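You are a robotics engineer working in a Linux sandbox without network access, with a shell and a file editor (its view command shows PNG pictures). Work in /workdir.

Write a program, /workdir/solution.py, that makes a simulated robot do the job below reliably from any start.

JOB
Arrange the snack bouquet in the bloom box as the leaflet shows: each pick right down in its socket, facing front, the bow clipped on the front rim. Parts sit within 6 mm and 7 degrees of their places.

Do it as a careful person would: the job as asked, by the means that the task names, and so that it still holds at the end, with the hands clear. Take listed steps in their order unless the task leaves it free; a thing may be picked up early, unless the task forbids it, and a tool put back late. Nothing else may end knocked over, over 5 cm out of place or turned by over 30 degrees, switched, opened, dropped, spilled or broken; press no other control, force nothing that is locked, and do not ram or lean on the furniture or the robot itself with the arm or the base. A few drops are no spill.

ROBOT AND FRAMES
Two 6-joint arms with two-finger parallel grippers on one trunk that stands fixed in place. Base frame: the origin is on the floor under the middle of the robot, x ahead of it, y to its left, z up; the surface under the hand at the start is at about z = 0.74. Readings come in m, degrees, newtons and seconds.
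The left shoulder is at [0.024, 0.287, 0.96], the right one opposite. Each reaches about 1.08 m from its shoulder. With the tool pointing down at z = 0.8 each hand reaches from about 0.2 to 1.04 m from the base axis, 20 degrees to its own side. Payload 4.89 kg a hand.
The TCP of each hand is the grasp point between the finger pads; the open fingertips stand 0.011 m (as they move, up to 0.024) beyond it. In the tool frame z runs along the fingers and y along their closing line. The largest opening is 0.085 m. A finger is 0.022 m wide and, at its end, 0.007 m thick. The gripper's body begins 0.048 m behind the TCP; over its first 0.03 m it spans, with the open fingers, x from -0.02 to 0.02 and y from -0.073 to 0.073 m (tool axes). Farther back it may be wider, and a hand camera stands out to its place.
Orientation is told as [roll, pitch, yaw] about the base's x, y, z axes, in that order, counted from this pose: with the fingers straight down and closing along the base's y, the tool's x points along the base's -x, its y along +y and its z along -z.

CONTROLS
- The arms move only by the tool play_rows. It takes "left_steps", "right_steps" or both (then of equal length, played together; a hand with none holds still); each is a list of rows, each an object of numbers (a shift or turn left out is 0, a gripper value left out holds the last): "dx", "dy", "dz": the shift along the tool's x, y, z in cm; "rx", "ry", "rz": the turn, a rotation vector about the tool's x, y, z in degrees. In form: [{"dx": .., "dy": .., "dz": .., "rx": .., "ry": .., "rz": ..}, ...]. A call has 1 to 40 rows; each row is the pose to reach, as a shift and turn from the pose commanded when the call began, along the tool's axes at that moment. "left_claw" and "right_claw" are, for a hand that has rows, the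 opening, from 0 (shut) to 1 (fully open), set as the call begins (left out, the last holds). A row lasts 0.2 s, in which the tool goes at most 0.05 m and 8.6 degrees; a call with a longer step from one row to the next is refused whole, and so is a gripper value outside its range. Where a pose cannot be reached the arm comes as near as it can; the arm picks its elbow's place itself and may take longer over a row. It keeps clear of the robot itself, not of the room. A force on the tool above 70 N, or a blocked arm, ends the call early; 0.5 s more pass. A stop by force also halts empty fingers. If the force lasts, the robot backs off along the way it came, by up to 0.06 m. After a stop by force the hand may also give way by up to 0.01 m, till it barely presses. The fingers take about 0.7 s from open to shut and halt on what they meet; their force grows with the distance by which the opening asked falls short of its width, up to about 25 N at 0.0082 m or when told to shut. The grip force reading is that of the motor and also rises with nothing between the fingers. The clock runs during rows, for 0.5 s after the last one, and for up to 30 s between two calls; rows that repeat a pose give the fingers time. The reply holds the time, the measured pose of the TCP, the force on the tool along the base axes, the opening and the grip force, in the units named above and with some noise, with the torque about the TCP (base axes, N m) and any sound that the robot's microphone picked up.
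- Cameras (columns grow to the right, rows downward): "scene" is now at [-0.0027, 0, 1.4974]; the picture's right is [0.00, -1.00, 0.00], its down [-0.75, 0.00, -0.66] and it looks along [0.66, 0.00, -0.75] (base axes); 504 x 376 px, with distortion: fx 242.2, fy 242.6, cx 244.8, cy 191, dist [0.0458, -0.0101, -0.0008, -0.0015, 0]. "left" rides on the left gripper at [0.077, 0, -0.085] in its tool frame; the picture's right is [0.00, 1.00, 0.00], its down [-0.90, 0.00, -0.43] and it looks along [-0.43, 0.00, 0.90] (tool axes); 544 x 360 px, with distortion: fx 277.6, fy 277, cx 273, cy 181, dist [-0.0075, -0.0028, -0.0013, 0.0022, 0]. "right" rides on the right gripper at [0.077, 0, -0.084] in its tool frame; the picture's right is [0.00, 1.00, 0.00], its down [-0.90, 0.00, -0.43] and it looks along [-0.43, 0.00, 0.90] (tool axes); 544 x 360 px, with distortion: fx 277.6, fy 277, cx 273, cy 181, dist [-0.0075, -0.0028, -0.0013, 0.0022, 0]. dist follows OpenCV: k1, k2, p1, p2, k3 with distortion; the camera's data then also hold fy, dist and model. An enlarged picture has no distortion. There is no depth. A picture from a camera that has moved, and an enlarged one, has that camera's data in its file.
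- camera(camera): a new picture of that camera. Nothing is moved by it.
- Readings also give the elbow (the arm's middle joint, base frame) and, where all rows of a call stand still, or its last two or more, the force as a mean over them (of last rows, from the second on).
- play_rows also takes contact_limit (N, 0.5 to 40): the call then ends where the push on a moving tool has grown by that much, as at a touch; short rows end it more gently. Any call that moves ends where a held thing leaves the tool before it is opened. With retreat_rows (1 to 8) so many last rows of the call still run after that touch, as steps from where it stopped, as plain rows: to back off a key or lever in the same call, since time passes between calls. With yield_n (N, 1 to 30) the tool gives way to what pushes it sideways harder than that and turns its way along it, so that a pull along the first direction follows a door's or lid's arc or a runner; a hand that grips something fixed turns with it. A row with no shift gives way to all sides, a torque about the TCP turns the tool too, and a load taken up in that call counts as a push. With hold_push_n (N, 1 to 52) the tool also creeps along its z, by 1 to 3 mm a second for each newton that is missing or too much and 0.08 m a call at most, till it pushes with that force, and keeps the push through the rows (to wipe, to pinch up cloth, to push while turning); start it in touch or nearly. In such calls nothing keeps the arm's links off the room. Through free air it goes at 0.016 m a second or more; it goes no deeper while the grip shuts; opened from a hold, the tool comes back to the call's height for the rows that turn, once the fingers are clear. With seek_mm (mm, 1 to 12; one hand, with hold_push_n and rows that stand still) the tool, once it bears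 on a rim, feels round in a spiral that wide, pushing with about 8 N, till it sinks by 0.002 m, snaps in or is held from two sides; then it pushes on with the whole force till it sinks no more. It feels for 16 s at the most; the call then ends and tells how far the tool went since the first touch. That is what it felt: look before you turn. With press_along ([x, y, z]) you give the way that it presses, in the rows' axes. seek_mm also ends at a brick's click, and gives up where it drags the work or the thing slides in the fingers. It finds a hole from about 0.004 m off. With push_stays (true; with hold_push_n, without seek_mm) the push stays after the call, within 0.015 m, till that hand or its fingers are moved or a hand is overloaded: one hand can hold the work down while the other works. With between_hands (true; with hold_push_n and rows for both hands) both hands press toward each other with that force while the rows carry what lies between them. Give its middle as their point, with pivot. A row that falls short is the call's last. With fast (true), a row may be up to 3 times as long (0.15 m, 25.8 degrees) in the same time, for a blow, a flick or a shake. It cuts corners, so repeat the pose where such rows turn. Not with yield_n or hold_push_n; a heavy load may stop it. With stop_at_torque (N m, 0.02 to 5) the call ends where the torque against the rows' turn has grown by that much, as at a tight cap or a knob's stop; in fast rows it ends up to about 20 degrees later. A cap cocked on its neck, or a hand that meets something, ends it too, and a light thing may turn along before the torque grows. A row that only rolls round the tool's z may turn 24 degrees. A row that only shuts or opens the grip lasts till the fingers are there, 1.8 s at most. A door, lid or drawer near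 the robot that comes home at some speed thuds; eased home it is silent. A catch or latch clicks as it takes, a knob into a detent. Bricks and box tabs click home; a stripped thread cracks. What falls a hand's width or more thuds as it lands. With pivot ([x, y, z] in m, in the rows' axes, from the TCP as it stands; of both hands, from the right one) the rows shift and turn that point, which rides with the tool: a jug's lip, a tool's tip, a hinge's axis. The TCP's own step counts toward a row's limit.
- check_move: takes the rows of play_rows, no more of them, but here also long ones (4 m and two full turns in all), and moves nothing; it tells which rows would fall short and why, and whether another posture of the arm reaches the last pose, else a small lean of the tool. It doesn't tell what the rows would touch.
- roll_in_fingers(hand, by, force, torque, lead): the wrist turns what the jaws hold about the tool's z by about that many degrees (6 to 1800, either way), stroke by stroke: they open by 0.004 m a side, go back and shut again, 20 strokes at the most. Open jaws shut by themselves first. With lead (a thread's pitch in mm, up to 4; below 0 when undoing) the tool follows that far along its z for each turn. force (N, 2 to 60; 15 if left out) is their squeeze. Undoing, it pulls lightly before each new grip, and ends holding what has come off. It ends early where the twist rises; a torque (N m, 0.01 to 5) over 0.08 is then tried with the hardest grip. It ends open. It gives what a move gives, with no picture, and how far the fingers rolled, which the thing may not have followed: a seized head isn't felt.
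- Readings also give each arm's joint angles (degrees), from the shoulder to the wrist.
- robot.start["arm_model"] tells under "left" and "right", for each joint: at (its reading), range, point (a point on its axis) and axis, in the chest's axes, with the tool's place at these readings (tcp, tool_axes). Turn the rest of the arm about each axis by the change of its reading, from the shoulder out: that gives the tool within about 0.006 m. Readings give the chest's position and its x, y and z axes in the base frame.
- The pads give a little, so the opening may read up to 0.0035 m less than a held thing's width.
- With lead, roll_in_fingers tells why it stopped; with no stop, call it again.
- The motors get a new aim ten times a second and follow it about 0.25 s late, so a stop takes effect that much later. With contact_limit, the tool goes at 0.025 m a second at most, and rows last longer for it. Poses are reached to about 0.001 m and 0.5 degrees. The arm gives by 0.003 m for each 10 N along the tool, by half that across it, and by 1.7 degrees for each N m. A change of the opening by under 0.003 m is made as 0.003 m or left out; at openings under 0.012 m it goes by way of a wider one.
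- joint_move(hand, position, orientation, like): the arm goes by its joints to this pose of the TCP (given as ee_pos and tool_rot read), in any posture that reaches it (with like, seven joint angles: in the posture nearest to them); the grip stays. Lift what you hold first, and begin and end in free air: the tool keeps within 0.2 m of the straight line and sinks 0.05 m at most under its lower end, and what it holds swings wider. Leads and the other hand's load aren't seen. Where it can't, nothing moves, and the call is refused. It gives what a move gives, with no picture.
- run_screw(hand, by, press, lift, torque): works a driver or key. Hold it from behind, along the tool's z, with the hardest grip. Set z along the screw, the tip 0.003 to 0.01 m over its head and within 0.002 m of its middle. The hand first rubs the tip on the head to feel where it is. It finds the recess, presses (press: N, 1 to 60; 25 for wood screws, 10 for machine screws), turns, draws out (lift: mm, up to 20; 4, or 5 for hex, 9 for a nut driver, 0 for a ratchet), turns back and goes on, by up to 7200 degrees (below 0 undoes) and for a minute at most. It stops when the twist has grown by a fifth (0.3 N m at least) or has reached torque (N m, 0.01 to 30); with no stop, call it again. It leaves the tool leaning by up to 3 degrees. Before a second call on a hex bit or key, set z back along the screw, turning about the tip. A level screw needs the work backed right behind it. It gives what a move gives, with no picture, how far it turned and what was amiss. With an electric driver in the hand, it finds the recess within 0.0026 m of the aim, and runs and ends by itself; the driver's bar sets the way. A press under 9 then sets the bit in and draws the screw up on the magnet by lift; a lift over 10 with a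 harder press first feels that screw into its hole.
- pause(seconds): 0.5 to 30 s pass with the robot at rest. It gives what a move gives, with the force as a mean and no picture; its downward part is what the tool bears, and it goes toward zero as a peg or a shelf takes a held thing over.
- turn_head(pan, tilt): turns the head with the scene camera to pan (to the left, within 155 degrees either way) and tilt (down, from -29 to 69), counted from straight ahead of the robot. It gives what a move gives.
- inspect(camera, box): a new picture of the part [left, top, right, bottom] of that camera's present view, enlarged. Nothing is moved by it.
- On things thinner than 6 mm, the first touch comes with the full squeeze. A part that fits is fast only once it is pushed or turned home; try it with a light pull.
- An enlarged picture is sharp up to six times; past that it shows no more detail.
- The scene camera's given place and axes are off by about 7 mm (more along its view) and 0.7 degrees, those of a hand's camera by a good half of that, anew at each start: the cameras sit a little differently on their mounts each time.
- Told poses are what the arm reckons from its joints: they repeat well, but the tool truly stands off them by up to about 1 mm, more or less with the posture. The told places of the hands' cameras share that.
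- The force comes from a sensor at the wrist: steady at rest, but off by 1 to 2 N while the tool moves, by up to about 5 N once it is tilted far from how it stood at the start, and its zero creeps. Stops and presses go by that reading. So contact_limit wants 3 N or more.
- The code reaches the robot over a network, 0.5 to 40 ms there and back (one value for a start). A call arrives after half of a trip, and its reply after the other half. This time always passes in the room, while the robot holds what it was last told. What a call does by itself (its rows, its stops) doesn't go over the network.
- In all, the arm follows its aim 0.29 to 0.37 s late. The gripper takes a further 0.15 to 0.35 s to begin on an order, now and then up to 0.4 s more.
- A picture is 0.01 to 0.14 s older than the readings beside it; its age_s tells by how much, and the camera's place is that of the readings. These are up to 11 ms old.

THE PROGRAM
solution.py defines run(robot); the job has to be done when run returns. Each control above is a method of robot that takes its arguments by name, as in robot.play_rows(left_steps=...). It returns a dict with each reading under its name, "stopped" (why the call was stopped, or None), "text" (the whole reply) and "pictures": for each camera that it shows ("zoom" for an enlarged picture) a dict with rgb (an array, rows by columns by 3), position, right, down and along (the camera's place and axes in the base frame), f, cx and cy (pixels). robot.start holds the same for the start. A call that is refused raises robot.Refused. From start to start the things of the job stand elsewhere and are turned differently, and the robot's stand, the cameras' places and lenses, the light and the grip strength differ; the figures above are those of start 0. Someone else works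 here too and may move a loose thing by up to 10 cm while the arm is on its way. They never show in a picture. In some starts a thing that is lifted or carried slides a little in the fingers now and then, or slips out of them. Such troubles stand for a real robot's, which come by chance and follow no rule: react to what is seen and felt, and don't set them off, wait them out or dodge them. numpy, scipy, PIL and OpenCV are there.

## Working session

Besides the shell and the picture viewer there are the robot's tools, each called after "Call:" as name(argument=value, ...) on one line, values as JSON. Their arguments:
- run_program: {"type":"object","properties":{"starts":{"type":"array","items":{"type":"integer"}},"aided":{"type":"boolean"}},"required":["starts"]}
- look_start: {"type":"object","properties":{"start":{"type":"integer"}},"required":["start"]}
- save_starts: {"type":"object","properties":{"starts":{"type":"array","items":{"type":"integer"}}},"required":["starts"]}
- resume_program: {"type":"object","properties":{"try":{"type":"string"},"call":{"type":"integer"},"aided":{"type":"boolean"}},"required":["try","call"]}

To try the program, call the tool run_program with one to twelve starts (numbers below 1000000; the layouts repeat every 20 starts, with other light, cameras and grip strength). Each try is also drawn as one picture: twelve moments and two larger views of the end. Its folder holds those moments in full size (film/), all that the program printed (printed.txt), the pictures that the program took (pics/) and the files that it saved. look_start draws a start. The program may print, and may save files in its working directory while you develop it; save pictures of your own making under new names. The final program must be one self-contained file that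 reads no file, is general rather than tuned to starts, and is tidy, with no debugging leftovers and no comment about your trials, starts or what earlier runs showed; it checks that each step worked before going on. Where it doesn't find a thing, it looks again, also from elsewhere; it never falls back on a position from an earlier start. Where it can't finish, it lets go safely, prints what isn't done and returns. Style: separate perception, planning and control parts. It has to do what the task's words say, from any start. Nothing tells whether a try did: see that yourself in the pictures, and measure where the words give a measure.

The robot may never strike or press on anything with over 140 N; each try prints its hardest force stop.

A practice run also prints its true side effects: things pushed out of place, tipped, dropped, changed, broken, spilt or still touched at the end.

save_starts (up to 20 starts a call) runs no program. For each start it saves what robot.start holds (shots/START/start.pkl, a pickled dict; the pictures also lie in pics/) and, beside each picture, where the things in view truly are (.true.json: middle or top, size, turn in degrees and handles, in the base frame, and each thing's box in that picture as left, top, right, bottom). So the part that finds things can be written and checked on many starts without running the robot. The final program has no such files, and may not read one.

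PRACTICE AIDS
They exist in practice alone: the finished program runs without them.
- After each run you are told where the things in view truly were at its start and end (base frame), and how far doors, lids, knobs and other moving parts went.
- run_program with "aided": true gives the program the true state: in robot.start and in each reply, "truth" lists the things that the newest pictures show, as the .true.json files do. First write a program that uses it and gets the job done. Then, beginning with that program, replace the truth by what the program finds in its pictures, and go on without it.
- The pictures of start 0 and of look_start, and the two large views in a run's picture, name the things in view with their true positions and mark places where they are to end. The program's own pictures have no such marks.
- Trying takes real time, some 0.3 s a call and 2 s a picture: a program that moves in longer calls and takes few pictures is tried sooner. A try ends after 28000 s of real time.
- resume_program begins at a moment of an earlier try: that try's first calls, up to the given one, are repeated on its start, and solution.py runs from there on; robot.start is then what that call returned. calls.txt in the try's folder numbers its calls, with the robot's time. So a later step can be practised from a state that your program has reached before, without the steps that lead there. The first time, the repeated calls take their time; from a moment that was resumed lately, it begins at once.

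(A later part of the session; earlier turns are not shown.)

```bash
cd /workdir && wc -l src/*.py dev/*.py && cat build.sh && cat src/10_geometry.py src/20_models.py
```

```text
   171 src/10_geometry.py
   218 src/20_models.py
   356 src/30_perception.py
   297 src/40_planning.py
   560 src/50_control.py
    50 dev/ba.py
    42 dev/base.py
    20 dev/chroma.py
    16 dev/cls.py
   105 dev/collect.py
     6 dev/ed.py
    27 dev/fitbox.py
    57 dev/geo.py
    36 dev/geofit.py
    93 dev/hooks.py
    42 dev/kin.py
    67 dev/lib.py
    12 dev/main_loose.py
     7 dev/main_survey.py
     8 dev/main_try.py
    28 dev/rectp.py
    32 dev/static.py
    16 dev/v.py
  2266 total
#!/bin/bash
# build.sh [dev main file]: without argument the final program
cd /workdir
if [ -z "$1" ]; then cat src/*.py > solution.py; else cat src/*.py dev/hooks.py dev/$1.py > solution.py; fi
python3 -m pyflakes solution.py 2>/dev/null; python3 -c "import ast;ast.parse(open('solution.py').read())"; wc -l solution.py
"""Arrange the snack bouquet in the bloom box, in the order that the leaflet gives.

The file has five parts: geometry, models, perception, planning and control.
Lengths are in metres, angles in degrees and poses are 4 x 4 matrices, unless said otherwise.
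"""
import contextlib
import copy
import itertools
from dataclasses import dataclass

import cv2
import numpy as np
from scipy.sparse.csgraph import dijkstra
from scipy.spatial.transform import Rotation

MM = 0.001

# ======================================================================================
# Geometry
# ======================================================================================

CORNERS = np.array(list(itertools.product((-1, 1), repeat=3)), float)


def pose(position=(0, 0, 0), axes=np.eye(3)):
    T = np.eye(4)
    T[:3, :3], T[:3, 3] = axes, position
    return T


def shift(x=0.0, y=0.0, z=0.0):
    return pose((x, y, z))


def twist(v):
    """Pose(s) from a shift and a rotation vector in radians."""
    v = np.asarray(v, float)
    T = np.tile(np.eye(4), v.shape[:-1] + (1, 1))
    T[..., :3, :3] = Rotation.from_rotvec(v[..., 3:].reshape(-1, 3)).as_matrix().reshape(v.shape[:-1] + (3, 3))
    T[..., :3, 3] = v[..., :3]
    return T


def turn(axis, angle):
    """Pose(s) turned about the x, y or z axis."""
    return twist(np.multiply.outer(np.radians(angle), np.eye(6)[3 + "xyz".index(axis)]))


def untwist(T):
    return np.concatenate([T[..., :3, 3], Rotation.from_matrix(T[..., :3, :3]).as_rotvec()], -1)


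def inv(T):
    return np.linalg.inv(T)


def apply(T, points):
    return np.asarray(points, float) @ np.swapaxes(T[..., :3, :3], -1, -2) + (
        T[:3, 3] if T.ndim == 2 else T[..., None, :3, 3])


def unit(v):
    return v / np.maximum(np.linalg.norm(v, axis=-1, keepdims=True), 1e-12)


def apart(A, B):
    """Distance and angle between two poses."""
    d = untwist(inv(A) @ B)
    return np.linalg.norm(d[..., :3], axis=-1), np.degrees(np.linalg.norm(d[..., 3:], axis=-1))


def between(A, B, step=0.01, angle=3.0):
    """Poses on the straight way from A (left out) to B."""
    length, swing = apart(A, B)
    n = int(np.ceil(max(length / step, swing / angle, 1)))
    return A @ twist(untwist(inv(A) @ B) * np.linspace(1 / n, 1, n)[:, None])


class Solids:
    """Cuboids, each with a pose, half sizes and the name of its colour."""

    def __init__(self, poses=(), halves=(), colours=()):
        self.poses = np.asarray(poses, float).reshape(-1, 4, 4)
        self.halves = np.asarray(halves, float).reshape(-1, 3)
        self.colours = np.asarray(colours, dtype="U8")

    def __len__(self):
        return len(self.halves)

    def __add__(self, other):
        return Solids(np.concatenate([self.poses, other.poses]), np.concatenate([self.halves, other.halves]),
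                      np.concatenate([self.colours, other.colours]))

    def __getitem__(self, index):
        return Solids(self.poses[index], self.halves[index], self.colours[index])

    def at(self, T):
        return Solids(T @ self.poses, self.halves, self.colours)

    def only(self, *colours):
        return self[np.isin(self.colours, colours)]

    def grown(self, by):
        return Solids(self.poses, self.halves + by, self.colours)

    def blank(self):
        return Solids(self.poses, self.halves, [""] * len(self))

    def corners(self):
        return apply(self.poses, CORNERS * self.halves[:, None]).reshape(-1, 3)

    def distance(self, points):
        """Distance from each point to the nearest cuboid."""
        nearest = np.full(len(points), np.inf)
        for T, half in zip(self.poses, self.halves):
            beyond = np.maximum(np.abs((points - T[:3, 3]) @ T[:3, :3]) - half, 0)
            nearest = np.minimum(nearest, np.linalg.norm(beyond, axis=1))
        return nearest

    def hits(self, origin, ends):
        """Where each ray first enters each cuboid, as a share of the way to its end (inf if it misses)."""
        axes = self.poses[:, :3, :3]
        start = np.einsum("ni,nij->nj", origin - self.poses[:, :3, 3], axes)[:, None]
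        way = (ends - origin) @ axes
        way[np.abs(way) < 1e-12] = 1e-12
        a, b = (-self.halves[:, None] - start) / way, (self.halves[:, None] - start) / way
        enter, leave = np.minimum(a, b).max(2), np.maximum(a, b).min(2)
        return np.where((enter < leave) & (enter > 0), enter, np.inf)

    def hide(self, origin, points):
        return (self.hits(origin, points) < 1).any(0)


def join(parts):
    return sum(parts, Solids())


def block(x, y, z, colour=""):
    """A cuboid from its spans in millimetres; a single number spans that far to both sides."""
    spans = np.array([sorted(s) if np.ndim(s) else (-s, s) for s in (x, y, z)], float) * MM
    return Solids(pose(spans.mean(1)), (spans[:, 1] - spans[:, 0]) / 2, [colour])


def disc(radius, y, z, colour):
    """An octagon about the y axis, at the height z (millimetres)."""
    return join(block(radius, y, 0.414 * radius, colour).at(shift(z=z * MM) @ turn("y", a))
                for a in (0, 45, 90, 135))


def gaps(poses, halves, fixed, limit):
    """Least gap, up to limit, from moving cuboids (states x cuboids) to fixed ones, for each state.

    Thick moving cuboids are an arm's links, and count as rounded.
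    """
    least = np.full(len(poses), float(limit))
    radius = np.where(halves.min(1) > 0.035, halves.min(1), 0)
    reach = np.einsum("smij,mj->smi", np.abs(poses[..., :3, :3]), halves) + limit
    low, high = poses[..., :3, 3] - reach, poses[..., :3, 3] + reach
    size = np.einsum("nij,nj->ni", np.abs(fixed.poses[:, :3, :3]), fixed.halves)
    fixed_low, fixed_high = fixed.poses[:, :3, 3] - size, fixed.poses[:, :3, 3] + size
    m, n = np.nonzero(((low.min(0)[:, None] < fixed_high) & (high.max(0)[:, None] > fixed_low)).all(2))
    s, k = np.nonzero(((low[:, m] < fixed_high[n]) & (high[:, m] > fixed_low[n])).all(2))
    if len(s):
        A, B = poses[s, m[k]], fixed.poses[n[k]]
        a, b = np.swapaxes(A[:, :3, :3], 1, 2), np.swapaxes(B[:, :3, :3], 1, 2)
        axes = np.concatenate([a, b, unit(np.cross(a[:, :, None], b[:, None]).reshape(-1, 9, 3))], 1)
        spread = (np.abs(axes @ A[:, :3, :3]) @ (halves - radius[:, None])[m[k], :, None] + radius[m[k], None, None]
                  + np.abs(axes @ B[:, :3, :3]) @ fixed.halves[n[k], :, None])
        gap = (np.abs(axes @ (A - B)[:, :3, 3:]) - spread)[..., 0]
        np.minimum.at(least, s, np.where(axes.any(2), gap, -np.inf).max(1))
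    return least


# ======================================================================================
# Models: the things of the job and the robot (their figures are in millimetres)
# ======================================================================================

TABLE = 0.74


def spots(x, y, z):
    return np.array(list(itertools.product(np.atleast_1d(x), np.atleast_1d(y), np.atleast_1d(z))), float) * MM


def ring(x, y, z):
    """Points round a level rectangle."""
    along = np.linspace(-0.8, 0.8, 5)
    return np.concatenate([spots(x * along, (-y, y), z), spots((-x, x), y * along, z)])


@dataclass(frozen=True, eq=False)
class Model:
    name: str
    solids: Solids
    pattern: list      # of (colour, whether it is wanted there, points)


@dataclass(frozen=True, eq=False)
class Part(Model):
    face: str          # colour of the head's front
    head: np.ndarray   # points in the head
    foot: np.ndarray   # points in what goes into the seat
    sign: tuple        # a colour and points that show whether the part is at a place
    hold: np.ndarray   # the point that comes between the pads
    thickness: float   # in the grip
    opening: float     # of the fingers on their way to it
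    way_in: tuple      # poses in the seat's frame: well clear of it, just over it, and halfway in


@dataclass(frozen=True, eq=False)
class Pick(Part):
    """A pick's origin is its tip; z runs to its head and its front looks along -y."""
    colour: str        # of the stick
    bare: float        # length of the stick below the head
    lying: tuple       # patterns: face up, face down


def make_pick(name, colour, body, head, colours, bare, stick, hold, thickness, opening):
    solids = block(3.5, 1.2, (0, 2), colour) + block(4, 1.5, (2, stick), colour) + body
    shaft = np.linspace(4, bare - 4, 6)
    pattern = [(colour, True, spots((-1.5, 1.5), 0, shaft)), (colour, False, spots((-8, 8), 0, shaft)),
               (colour, False, spots((-2, 2), 0, (-5, -8, -11)))]
    behind = spots(0, 0, np.linspace(bare + 4, stick - 3, 6))
    lying = tuple(pattern + [(colour, down, behind), (colours[down], True, head)] for down in (False, True))
    sign = colour, spots((-4.5, 4.5), (-2, 2), np.linspace(31, bare - 2, 5))
    return Pick(name, solids, pattern, colours[0], head, spots(0, 0, np.linspace(0, bare, 8)), sign,
                np.array([0, *hold]) * MM, thickness * MM, opening * MM, (shift(z=0.05), shift(z=0.037), shift(z=0.014)),
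                colour, bare * MM, lying)


def make_daisy(name, petals):
    face = spots((-12, 12), -9, (62, 70, 78))
    return make_pick(name, "stem", disc(21, (-14.5, -1.5), 70, ""), np.vstack([face, spots((-5, 5), -9, 84)]),
                     (petals, petals), 49, 73, (-4, 73), 7, 30)


PINK_DAISY, WHITE_DAISY = make_daisy("pink daisy", "petal"), make_daisy("white daisy", "plain")
OWL = make_pick("owl", "stick", block(17.5, (-2.5, -1.5), (50, 144)), spots((-9, 9), -2, (65, 90, 115, 130)),
                ("any", "plain"), 50, 105, (-2, 127), 1, 24)
GREETING = make_pick("greeting", "stick", disc(29.5, (-2.5, -1.5), 103, ""), spots((-16, 16), -2, (90, 103, 116)),
                     ("blue", "plain"), 73, 115, (-0.5, 117), 4, 22)
COCONUT = make_pick("coconut", "stick", block(19, (-12.5, -1.5), (57, 162)),
                    spots((-13, 13), -7, np.linspace(66, 154, 6)), ("wrapper", "wrapper"), 57, 128, (-5.5, 137), 14, 28)
WAFER = make_pick("wafer", "stick", block(32, (-12.5, -1.5), (68, 185)), spots((-25, 25), -7, (80, 105, 150, 172)),
                  ("yellow", "yellow"), 68, 145, (-7, 172), 11, 28)
MONEY = make_pick("money", "stick", block(32.5, (-2.5, -1.5), (84, 236)), spots((-20, 20), -2, (100, 140, 180, 220)),
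                  ("note", "plain"), 84, 198, (-2, 217), 1, 32)

# The bow's origin lies in its clip's slot, where the rim ends up.
LOOPS = spots((-20, -8, 0, 8, 20), -10, (-17, -11))
BOW = Part("bow", block(9, (-3.5, -1.8), (-26, 0), "clip") + block(9, (1.8, 3.7), (-16, 0), "clip")
           + block(9, (-3.5, 3.7), (0, 2.2), "clip")
           + join(block(5, (-14, -5.3), (0, length)).at(shift(z=-17 * MM) @ turn("y", side * angle))
                  for angle, length in ((27, 20), (72, 28), (108, 26)) for side in (-1, 1)),
           [("clip", True, LOOPS), ("clip", True, spots((-7, 7), (-2.6, 2.7), (-13, -6, 1))),
            ("clip", False, spots((-7, 7), 8, (4, 8))), ("clip", False, spots((-36, 36), -10, (-20, -10)))], "clip", LOOPS,
           spots((-8, 8), (-2, 3), (-16, -8, 0)), ("clip", LOOPS), np.array([0, -4, -19]) * MM, 55 * MM, 72 * MM,
           (shift(0, -0.02, 0.021), shift(0, 0.0007, 0.02), shift(0, 0.0007, 0.008)))


def socket_at(x, row, lean):
    return shift(x * MM, (26 * row - 39) * MM, 37.7 * MM) @ turn("y", np.sign(x) * lean)


# The leaflet's steps: which pick goes where in the box, whose front looks along -y.
LEAFLET = [
    [(PINK_DAISY, socket_at(-58, 0, 20)), (WHITE_DAISY, socket_at(-20, 0, 6)),
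     (WHITE_DAISY, socket_at(20, 0, 6)), (PINK_DAISY, socket_at(58, 0, 20))],
    [(OWL, socket_at(-45, 1, 16)), (GREETING, socket_at(0, 1, 0)), (OWL, socket_at(45, 1, 16))],
    [(WAFER, socket_at(-24, 2, 9)), (WAFER, socket_at(24, 2, 9)),
     (COCONUT, socket_at(-66, 2, 24)), (COCONUT, socket_at(66, 2, 24))],
    [(MONEY, socket_at(-46, 3, 18)), (MONEY, socket_at(0, 3, 0)), (MONEY, socket_at(46, 3, 18))],
    [(BOW, shift(0, -54.5 * MM, 68 * MM))],
]
SOCKETS = [seat for step in LEAFLET[:-1] for _, seat in step]
BOX = Model(
    "bloom box",
    join(block(95, (53 * s, 56 * s), (36, 68), "box") + block((92 * s, 95 * s), 53, (36, 68), "box") for s in (-1, 1))
    + block(95, 56, (1, 35.9), "box") + block(95.3, 56.3, (0, 9)) + block(92, 53, (35, 36))
    + join(block(6.35, 3.7, (-4, 27.8), "socket").at(seat) for seat in SOCKETS),
    [("box", True, ring(93.5, 54.5, 60)), ("box", False, ring(70, 35, 66)), ("box", False, ring(112, 73, 0)),
     ("holder", True, np.concatenate([apply(seat, spots(0, 0, (16, 24))) for seat in SOCKETS]))])


def make_rack(name, columns):
    """A rack, and what stands in it from front to back in its left and right column."""
    places = [(kind, shift(x * MM, (60 * row - 90) * MM, (58.5 if kind is BOW else 16) * MM))
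              for x, column in zip((-48, 48), columns) for row, kind in enumerate(column)]
    sockets = [seat for kind, seat in places if kind is not BOW]
    solids = block(84.2, 111.3, (0, 14), "wood") + join(block(6.3, 3.7, (-3, 18.5), "holder").at(s) for s in sockets)
    solids += join(block(15, 1.5, (-44, 0)).at(seat) for kind, seat in places if kind is BOW)
    pattern = [("wood", True, np.concatenate([ring(75, 102, 14), spots((-20, 20), (-60, 0, 60), 14)])),
               ("wood", False, ring(97, 124, 7)),
               ("wood", False, np.concatenate([apply(seat, spots(0, 0, (4, 14))) for seat in sockets]))]
    return Model(name, solids, pattern), places


RACKS = [make_rack("flower rack", [(BOW, WHITE_DAISY, PINK_DAISY, OWL), (PINK_DAISY, WHITE_DAISY, GREETING, OWL)]),
         make_rack("snack rack", [(COCONUT, WAFER, MONEY, MONEY), (COCONUT, WAFER, MONEY)])]

FULL_GAP = 0.085
DOWN = turn("y", 180)
CAMERA = shift(0.0775, 0, -0.085) @ turn("y", -25.6) @ turn("z", 90)


def fingertip(gap):
    """How far the fingertips stand beyond the TCP."""
    return (np.sqrt(57.15 ** 2 - (gap / MM / 2 - 5) ** 2) - 32) * MM


def link(start, end, width, thickness):
    """A bar between two points of the tool's y-z plane."""
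    dy, dz = np.subtract(end, start)
    bar = block(width, thickness, (0, np.hypot(dy, dz) + thickness))
    return bar.at(shift(0, start[0] * MM, start[1] * MM) @ turn("x", np.degrees(np.arctan2(-dy, dz))))


def gripper(gap):
    pad, tip = gap / MM / 2, fingertip(gap) / MM
    knuckle = np.interp(pad, (0, 15, 42.5), (56, 61, 65)), np.interp(pad, (0, 15, 42.5), (-62, -69, -85))
    finger = (block(11, (pad, pad + 7), (tip - 8, tip)) + block(11, (pad, pad + 11), (tip - 22, tip - 8))
              + block(12, (pad, pad + 15), (tip - 48, tip - 22)) + link(knuckle, (pad + 22, tip - 46), 14, 7)
              + link((12.7, -77), (pad + 7.7, tip - 46), 19.5, 6) + link((31, -88), knuckle, 14, 8))
    return (finger + finger.at(turn("z", 180)) + block(20, 44, (-101, -48)) + block(42, 42, (-304, -76))
            + block((-55, -30), 18, (-121, -84)) + block((66, 100), 15, (-116, -82)) + block((37, 70), 8, (-130, -100)))


class Arm:
    """The kinematics of one arm."""
    UPPER, LOWER, INSET, WRIST, HAND = 0.425, 0.392, 0.134, 0.1, 0.242
    LOW, HIGH = np.array([-120, -45, 14, -50, 20, -171]), np.array([120, 105, 156, 215, 160, 171])

    def __init__(self, side):
        self.sign = 1 if side == "left" else -1
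        self.base = shift(0.06, 0.42 * self.sign, 0.96)
        inward = -self.sign
        self.links = (block(62, (70 * inward, 205 * inward), (-62, 487)) + block(42, (-35 * inward, 49 * inward), (-50, 434))
                      + block(42, (-56 * inward, 168 * inward), 42) + block((-52, 152), 42, 42))

    def frames(self, q):
        """Poses of the four links and of the tool."""
        q, g = np.moveaxis(q, -1, 0), self.sign
        upper = self.base @ turn("z", -g * q[0]) @ turn("y", q[1])
        lower = upper @ shift(z=self.UPPER) @ turn("y", q[2])
        first = lower @ shift(z=self.LOWER) @ turn("y", -q[3])
        second = first @ shift(y=-g * self.INSET)
        tool = second @ shift(self.WRIST) @ turn("x", g * (q[4] - 90)) @ turn("z", g * q[5]) @ DOWN @ shift(z=self.HAND)
        return np.stack([upper, lower, first, second, tool], -3)

    def tool(self, q):
        return self.frames(q)[..., -1, :, :]

    def joints(self, T):
        """Joint angles for tool poses, elbow up; nan where they are out of reach."""
        g, x, z = self.sign, T[..., :3, 0], T[..., :3, 2]
        wrist = T[..., :3, 3] - self.HAND * z - self.base[:3, 3]
        with np.errstate(invalid="ignore"):
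            heading = (np.arctan2(wrist[..., 1], wrist[..., 0])
                       + g * np.arcsin(self.INSET / np.hypot(wrist[..., 0], wrist[..., 1])))
            c, s = np.cos(heading), np.sin(heading)
            pitch = np.arctan2(-z[..., 0] * c - z[..., 1] * s, -z[..., 2])
            w = np.stack([np.cos(pitch) * c, np.cos(pitch) * s, -np.sin(pitch)], -1)
            wrist = wrist - self.WRIST * w
            u, v = wrist[..., 0] * c + wrist[..., 1] * s, wrist[..., 2]
            elbow = np.arccos((u * u + v * v - self.UPPER ** 2 - self.LOWER ** 2) / (2 * self.UPPER * self.LOWER))
            shoulder = np.arctan2(u, v) - np.arctan2(self.LOWER * np.sin(elbow), self.UPPER + self.LOWER * np.cos(elbow))
            sway = np.arccos(g * (z[..., 0] * s - z[..., 1] * c))
            roll = np.arctan2(g * (x * np.cross(z, w)).sum(-1), -(x * w).sum(-1))
        return np.degrees(np.stack([-g * heading, shoulder, elbow, shoulder + elbow - pitch, sway, roll], -1))

    def allows(self, q):
        return ((q >= self.LOW) & (q <= self.HIGH)).all(-1)


class Thing:
    """A model at its place: on the table, or riding on a carrier (a rack, the box or a hand)."""

    def __init__(self, model, local, carrier=None):
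        self.model, self.local, self.carrier = model, local, carrier

    @property
    def pose(self):
        return self.local if self.carrier is None else self.carrier.pose @ self.local

    def solids(self):
        return self.model.solids.at(self.pose)

    def pass_to(self, carrier):
        self.local, self.carrier = self.pose if carrier is None else inv(carrier.pose) @ self.pose, carrier
```

```bash
cd /workdir && cat src/30_perception.py
```

```text
# ======================================================================================
# Perception
# ======================================================================================

# Each colour is one or more ranges: middle hue, its spread, least and most saturation, least brightness.
COLOURS = {
    "socket": [(203, 36, 0.16, 9, 0)], "stem": [(248, 22, 0.3, 9, 0)], "yellow": [(272, 12, 0.6, 9, 0)],
    "stick": [(287, 10, 0.25, 1.1, 0.15)], "wood": [(306, 15, 0.22, 1.0, 0.1)], "box": [(12, 34, 0.11, 0.6, 0.1)],
    "petal": [(27, 24, 0.35, 9, 0.1)], "note": [(35, 45, 0.07, 0.6, 0.2)], "clip": [(56, 20, 0.4, 9, 0)],
    "blue": [(147, 30, 0.25, 9, 0.1)], "wrapper": [(60, 45, 0.055, 9, 0.15), (200, 40, 0.07, 0.4, 0.4)],
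    "holder": [(228, 50, 0.16, 9, 0)], "plain": [(0, 999, 0, 0.16, 0.35)], "any": [(0, 999, 0, 9, 0)],
}
LEVEL = np.array([1, 1, 0, 0, 0, 1.0])
RANDOM = np.random.default_rng(0)


def spread_of(distance, angle):
    return np.concatenate([np.broadcast_to(distance, 3), np.radians(np.broadcast_to(angle, 3))])


def ramp(value, zero, one):
    return np.clip((value - zero) / (one - zero + 1e-9), 0, 1)


def sample(image, pixels):
    """The image at pixels (rows x columns x 2), and 0 outside it."""
    return np.concatenate([cv2.remap(image, part.astype(np.float32), None, cv2.INTER_LINEAR)
                           for part in np.array_split(pixels, 1 + len(pixels) // 30000)])


def white_of(rgb):
    """The colour that the brighter grey parts of a picture have, or None."""
    pixels = cv2.blur(rgb, (3, 3))[::3, ::3].reshape(-1, 3) + 8.0
    grey = pixels[(np.abs(np.log(pixels / pixels[:, 1:2])).max(1) < 0.22) & (pixels[:, 1] > 70) & (pixels.max(1) < 258)]
    if len(grey) < 0.1 * len(pixels):
        return None
    return np.median(grey[grey[:, 1] >= np.percentile(grey[:, 1], 40)], 0)


class Camera:
    """What is learnt about a camera: how it sits on its mount, and its colour cast."""

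    def __init__(self):
        self.mount, self.casts = np.eye(4), []

    def balanced(self, rgb):
        white = white_of(rgb)
        if white is not None:
            self.casts.append(white / white[1])
        cast = np.median(self.casts, 0) if self.casts else np.ones(3)
        return ((rgb + 8.0) / cast / (190 if white is None else white[1])).astype(np.float32)


class View:
    """An undistorted picture, with the camera's pose and the solids that may stand in its way."""

    def __init__(self, picture, camera, known, slack=0.4 * MM):
        axes = Rotation.from_matrix(np.column_stack([picture[k] for k in ("right", "down", "along")])).as_matrix()
        self.told, self.camera, self.known, self.slack = pose(picture["position"], axes), camera, known, slack
        self.f, self.centre = picture["f"], np.array([picture["cx"], picture["cy"]])
        self.image = cv2.GaussianBlur(camera.balanced(picture["rgb"]), (0, 0), 0.8)
        red, blue = (np.log(self.image[..., k] / self.image[..., 1]) for k in (0, 2))
        self.hue, self.saturation = np.degrees(np.arctan2(blue, red)), np.hypot(red, blue)
        self.maps = {}
        self.free = self.outside(known)

    @property
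    def pose(self):
        return self.told @ self.camera.mount

    def pixels(self, local):
        """Where points of the camera's frame show."""
        return np.clip(self.f * local[..., :2] / np.maximum(local[..., 2:], 1e-4) + self.centre, -9e3, 9e3)

    def project(self, points):
        return self.pixels(apply(inv(self.pose), points))

    def outside(self, solids):
        """A map that is 1 where none of the solids shows."""
        free = np.ones(self.hue.shape, np.float32)
        for corners in apply(inv(self.pose) @ solids.poses, CORNERS * solids.halves[:, None]):
            if corners[:, 2].min() > 0.004:
                cv2.fillConvexPoly(free, cv2.convexHull(np.round(self.pixels(corners)).astype(np.int32)), 0)
        return free

    def masked(self, solids):
        """This view, with the parts left out where the solids show."""
        view = copy.copy(self)
        view.free, view.maps = self.free * self.outside(solids), {}
        return view

    def colour(self, name):
        if name not in self.maps:
            self.maps[name] = np.max([
                ramp(np.abs((self.hue - hue + 180) % 360 - 180), spread, 0.55 * spread)
                * ramp(self.saturation, 0.8 * least - 1e-3, 1.2 * least) * ramp(self.saturation, 1.15 * most, 0.85 * most)
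                * ramp(self.image.max(2), 0.8 * bright, 1.2 * bright)
                for hue, spread, least, most, bright in COLOURS[name]], 0).astype(np.float32)
        return self.maps[name]

    def evidence(self, name, blur):
        """Two channels, blurred by so many pixels: the colour where the view is free, and where it is free."""
        key = name, int(np.ceil(blur))
        if key not in self.maps:
            self.maps[key] = cv2.GaussianBlur(np.dstack([self.colour(name) * self.free, self.free]), (0, 0), key[1])
        return self.maps[key]


def likeness(views, pattern, poses, blur):
    """From 0 to 1, how well the pictures show the pattern at each of the poses."""
    cameras = [(inv(view.pose) @ poses).astype(np.float32) for view in views]
    score = np.ones(len(poses))
    for name, wanted, points in pattern:
        total = 0
        for view, T in zip(views, cameras):
            image = view.evidence(name, blur * view.f / max(np.median(T[:, 2, 3]), 0.1))
            total = total + sample(image, view.pixels(apply(T, points))).sum(1)
        found, seen = total.T
        doubt = 0.1 * len(points) * len(views)
        score *= 0.03 + 0.97 * ((found if wanted else seen - found) + (0.1 if wanted else 0.7) * doubt) / (seen + doubt)
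    return score


def search(views, pattern, guesses, spread, keep=24):
    """The best pose and its likeness: the best guesses are shaken, by less and less."""
    blur = spread[0] / 2
    scores = np.concatenate([likeness(views, pattern, part, blur)
                             for part in np.array_split(guesses, 1 + len(guesses) // 20000)])
    best, middle = guesses[np.argsort(-scores)[:keep]], pose(np.concatenate([p for _, _, p in pattern]).mean(0))
    for scale in (1, 0.8, 0.6, 0.4, 0.25, 0.15):
        steps = RANDOM.normal(size=(len(best), 2400 // len(best), 6)) * spread * scale
        steps[:, 0] = 0
        tries = best[:, None] @ middle @ twist(steps) @ inv(middle)
        scores = likeness(views, pattern, tries.reshape(-1, 4, 4), blur * scale).reshape(tries.shape[:2])
        order = np.argsort(-scores.max(1))[:max(3, 2 * len(best) // 3)]
        best = tries[order, scores.argmax(1)[order]]
    return best[0], scores.max()


def edge_points(solids, step):
    """Points on the coloured cuboids' edges: place, direction, the normals of both faces, and the cuboid."""
    rows = []
    for index in np.flatnonzero(solids.colours != ""):
        T, half = solids.poses[index], solids.halves[index]
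        for a, sign_b, sign_c in itertools.product(range(3), (-1, 1), (-1, 1)):
            b, c, n = (a + 1) % 3, (a + 2) % 3, int(np.clip(2 * half[a] / step, 1, 30))
            along, one, other = T[:3, a], sign_b * T[:3, b], sign_c * T[:3, c]
            rows += [(T[:3, 3] + half[b] * one + half[c] * other + t * half[a] * along, along, one, other, index)
                     for t in (2 * np.arange(n) + 1) / n - 1]
    return [np.array(column) for column in zip(*rows)]


def outline(solids, edges, others, eye):
    """Those edge points that part their colour from another one, with the directions across the edge."""
    points, along, one, other, index = edges
    rays = points - eye
    turning = ((one * rays).sum(1) < 0) != ((other * rays).sum(1) < 0)
    across = unit(np.cross(along, rays))
    across *= np.sign((across * (one + other)).sum(1, keepdims=True))
    points, across, index = points[turning], across[turning], index[turning]
    inner, outer = solids.hits(eye, points - 0.1 * MM * across), solids.hits(eye, points + 1.2 * MM * across)
    ours = (inner.argmin(0) == index) & ((solids.colours[outer.argmin(0)] != solids.colours[index])
                                         | np.isinf(outer.min(0)))
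    points, across, index = points[ours], across[ours], index[ours]
    seen = ~others.hide(eye, points)
    return points[seen], across[seen], solids.colours[index[seen]]


def match_edges(view, local, across, colours, reach):
    """For outline points in the camera's frame: the edge's normal and its offset in pixels (nan if there is none)."""
    pixels = view.pixels(local)
    normals = unit(view.pixels(local + 1e-4 * across) - pixels)
    span = int(np.ceil(2 * reach)) + 8
    t = np.arange(-span, span + 1) / 2
    lines = pixels[:, None] + normals[:, None] * t[:, None]
    colour = np.zeros(lines.shape[:2])
    for name in set(colours):
        colour[colours == name] = sample(view.colour(name), lines[colours == name])
    profile = sample(view.image, lines)
    slope = np.linalg.norm(profile[:, 2:] - profile[:, :-2], axis=2)
    before, here, after = slope[:, 6:-8], slope[:, 7:-7], slope[:, 8:-6]
    n = here.shape[1]
    contrast = np.max([colour[:, k:k + n] for k in (3, 5)], 0) - np.mean([colour[:, k:k + n] for k in (14, 16)], 0)
    peak = (here >= before) & (here > after) & (contrast > 0.3) & (here > 0.008)
    score = peak * contrast * np.sqrt(here) * np.exp(-0.7 * (t[8:-8] / reach) ** 2)
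    at = np.arange(len(local)), score.argmax(1)
    offset = t[8:-8][at[1]] + 0.25 * (before - after)[at] / np.minimum((before + after - 2 * here)[at], -1e-9)
    return normals, np.where(score[at] > 0, offset, np.nan)


@dataclass
class Fit:
    pose: np.ndarray
    mount: np.ndarray    # correction of the camera's mount
    share: float         # of the visible outline that the pictures bear out
    count: int           # of the points that they bear out
    doubt: np.ndarray    # standard deviations of the pose


def fit(views, solids, guess, spread, reach, mount_spread=np.zeros(6), step=3 * MM):
    """Lay the solids' outline on the pictures' edges, looking for them within reach of the guess."""
    edges = edge_points(solids, step)
    sigma = np.concatenate([spread, mount_spread, np.repeat([view.slack for view in views], 3)])
    state = np.zeros(len(sigma))
    for width in np.geomspace(reach, 0.6 * MM, 7):
        T, normal, gradient = guess @ twist(sigma[:6] * state[:6]), np.eye(len(sigma)), -state
        visible = count = 0
        for k, view in enumerate(views):
            own = slice(12 + 3 * k, 15 + 3 * k)
            camera = inv(T) @ view.pose @ twist(sigma[6:12] * state[6:12]) @ pose(sigma[own] * state[own])
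            points, across, colours = outline(solids, edges, view.known.at(inv(T)), camera[:3, 3])
            local = apply(inv(camera), points)
            pixels = view.pixels(local)
            inside = ((pixels > 6) & (pixels < np.array(view.hue.shape[::-1]) - 7)).all(1)
            if not inside.any():
                continue
            points, local, colours = points[inside], local[inside], colours[inside]
            window = np.clip(width * view.f / np.median(local[:, 2]), 1.5, 40)
            normals, offset = match_edges(view, local, across[inside] @ camera[:3, :3], colours, 1.5 * window)
            pull = np.column_stack([normals, -(normals * local[:, :2]).sum(1) / local[:, 2]]) * view.f / local[:, 2:]
            turned = pull @ camera[:3, :3].T
            J = np.zeros((len(points), len(sigma)))
            J[:, :12], J[:, own] = np.hstack([turned, np.cross(points, turned), -pull, -np.cross(local, pull)]), -pull
            J *= sigma
            weight = np.nan_to_num(1 / (1 + (offset / window) ** 2) ** 2) / max(1.0, window / 3) ** 2
            normal += J.T @ (weight[:, None] * J)
            gradient = gradient + J.T @ (weight * np.nan_to_num(offset))
            visible, count = visible + len(points), count + int((np.abs(offset) < window).sum())
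        state = state + np.linalg.solve(normal, gradient)
    doubt = sigma[:6] * np.sqrt(np.diag(np.linalg.inv(normal))[:6])
    return Fit(guess @ twist(sigma[:6] * state[:6]), twist(sigma[6:12] * state[6:12]), count / max(visible, 1), count, doubt)


def on_table(xs, ys, heights=(0,)):
    return np.array(list(itertools.product(xs, ys, TABLE + np.asarray(heights))))


def around(place, radius, step, heights=(0,)):
    offsets = np.arange(-radius, radius + step / 2, step)
    return on_table(place[0] + offsets, place[1] + offsets, heights)


def placed(points, turns=np.eye(4)[None]):
    """Each of the poses in turns, shifted to each of the points."""
    T = np.repeat(turns[None], len(points), 0)
    T[..., :3, 3] += points[:, None]
    return T.reshape(-1, 4, 4)


def likeliest(views, pattern, points, blur, count):
    """The points at which a pattern that does not depend on the turn suits best."""
    return points[np.argsort(-likeness(views, pattern, placed(points), blur))[:count]]


def find_stand(views, model, load, places, headings=range(0, 360, 6)):
    """The pose and likeness of the box or a rack, with the given load, near one of the places."""
    pattern = model.pattern + [(part.model.face, True, apply(part.local, part.model.head)) for part in load
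                               if part.model.face in ("clip", "yellow")][:2]
    name, _, points = model.pattern[0]
    circle = apply(turn("z", np.arange(0, 360, 30)), spots((45, 70), 0, points[:, 2].mean() / MM)).reshape(-1, 3)
    guesses = placed(likeliest(views, [(name, True, circle)], places, 0.015, 1500), turn("z", headings))
    return search(views, pattern, guesses, spread_of(0.007, 4) * LEVEL, keep=40)


def find_lying(views, kind, place, radius):
    """The pose and likeness of a pick that lies near the place, and whether it lies face down."""
    anchor = shift(z=-0.5 * kind.bare)
    points = likeliest(views, [(kind.colour, True, spots(0, 0, 0))],
                       around(place, radius, 0.003, np.arange(0.002, 0.04, 0.006)), 0.002, 1500)
    results = []
    for down, pattern in enumerate(kind.lying):
        turns = turn("z", np.arange(0, 360, 6)) @ turn("x", 90 if down else -90) @ anchor
        results.append(search(views, pattern, placed(points, turns), spread_of(0.003, (7, 3, 3))))
    return max(results, key=lambda result: result[1])


def find_held(views, part, tool, gap):
    """The fit of a part in the fingers, where it may have slid between the pads. The last view is the hand's own."""
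    pads = tool @ shift(z=fingertip(gap) - 0.012)
    slides = RANDOM.normal(size=(6000, 6)) * spread_of((0.008, 0.0015, 0.008), (1.5, 12, 0.5)) * RANDOM.random((6000, 1))
    searched, _ = search(views[:-1], part.model.pattern, pads @ twist(slides) @ inv(pads) @ part.pose,
                         spread_of(0.002, (1.5, 3, 0)))
    solids, spread = squeezed(part.model, gap), spread_of(0.003, (4, 4, 1))
    rough = max((fit(views, solids, guess, spread, 0.003, step=MM)
                 for guess in (searched, part.pose, shift(z=-0.005) @ part.pose)), key=lambda found: found.count)
    return fit(views, solids, rough.pose, spread, 0.0015, step=MM)


def squeezed(kind, gap):
    """A part's solids in the grip: a daisy is pressed flat."""
    solids = kind.solids.at(np.eye(4)).grown(0)
    if kind in (PINK_DAISY, WHITE_DAISY) and abs(gap - kind.thickness) < 0.003:
        solids.poses[:, 1, 3] *= 0.5
        solids.halves[:, 1] *= 0.5
    return solids


def presence(views, part, screen):
    """How much of what should show of a part does show in the best of the views, from 0 to 1."""
    name, points = part.model.sign
    points, shares = apply(part.pose, points), []
    for view in views:
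        pixels = view.project(points)
        seen = ((pixels > 0) & (pixels < view.hue.shape[::-1])).all(1) & ~(view.known + screen).hide(view.pose[:3, 3], points)
        if seen.sum() >= 4:
            shares.append(sample(cv2.dilate(view.colour(name), np.ones((5, 5))), pixels[None])[0, seen].mean())
    return max(shares, default=1.0)


def surface_points(views):
    """Points of whatever has a texture, in the first view's frame, from pictures taken a little apart."""
    def detail(view):
        grey = np.log(view.image.mean(2))
        return grey - cv2.GaussianBlur(grey, (0, 0), 3)

    def lens(view):
        return np.array([[view.f, 0, view.centre[0]], [0, view.f, view.centre[1]], [0, 0, 1]])

    first, details = views[0], [detail(view) for view in views]
    nearness = np.linspace(1 / 1.1, 1 / 0.22, 110)
    costs = np.zeros((len(nearness),) + first.hue.shape, np.float32)
    for view, image in zip(views[1:], details[1:]):
        T = inv(view.pose) @ first.pose
        for cost, w in zip(costs, nearness):
            H = lens(view) @ (T[:3, :3] + np.outer(T[:3, 3], (0, 0, w))) @ inv(lens(first))
            seen = cv2.warpPerspective(image, H, image.shape[::-1], flags=cv2.INTER_LINEAR | cv2.WARP_INVERSE_MAP)
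            cost += cv2.blur((seen - details[0]) ** 2, (9, 9)) / (len(views) - 1)
    best, least, energy = costs.argmin(0), costs.min(0), cv2.blur(details[0] ** 2, (9, 9))
    costs[np.abs(np.arange(len(nearness))[:, None, None] - best) < 6] = np.inf
    sure = ((least < 0.3 * energy) & (costs.min(0) > 2.5 * least) & (best > 0) & (details[0] ** 2 > 0.5 * energy)
            & (energy > 0.02 ** 2) & (cv2.erode(first.free, np.ones((15, 15))) > 0))
    rows, columns = np.nonzero(sure)
    return np.column_stack([columns, rows, np.ones(len(rows))]) @ inv(lens(first)).T / nearness[best[sure], None]


def columns_under(points, cell=0.02):
    """Upright cuboids from the table up to the points, where enough of these lie together."""
    cells, index = np.unique(np.floor(points[:, :2] / cell), axis=0, return_inverse=True)
    columns = []
    for k in range(len(cells)):
        members = points[index.ravel() == k]
        if len(members) >= 10:
            low, high = np.percentile(members[:, :2], (5, 95), axis=0)
            top = np.sort(members[:, 2])[-6]
            columns.append(Solids(shift(*(low + high) / 2, (TABLE + top) / 2), (*(high - low) / 2, (top - TABLE) / 2), [""]))
    return join(columns).grown(0.004)


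def bare_places(views):
    """Places on the table near the robot with nothing round them, the barest first."""
    patch = apply(turn("z", np.arange(0, 360, 20)), spots((25, 55, 85, 110), 0, 0)).reshape(-1, 3)
    points = on_table(np.arange(0.3, 0.62, 0.04), np.arange(-0.24, 0.25, 0.04))
    score = likeness(views, [("plain", True, patch)], placed(points), 0.005)
    return points[np.argsort(0.3 * np.linalg.norm(points[:, :2] - (0.42, 0), axis=1) - score)[:12]]
```

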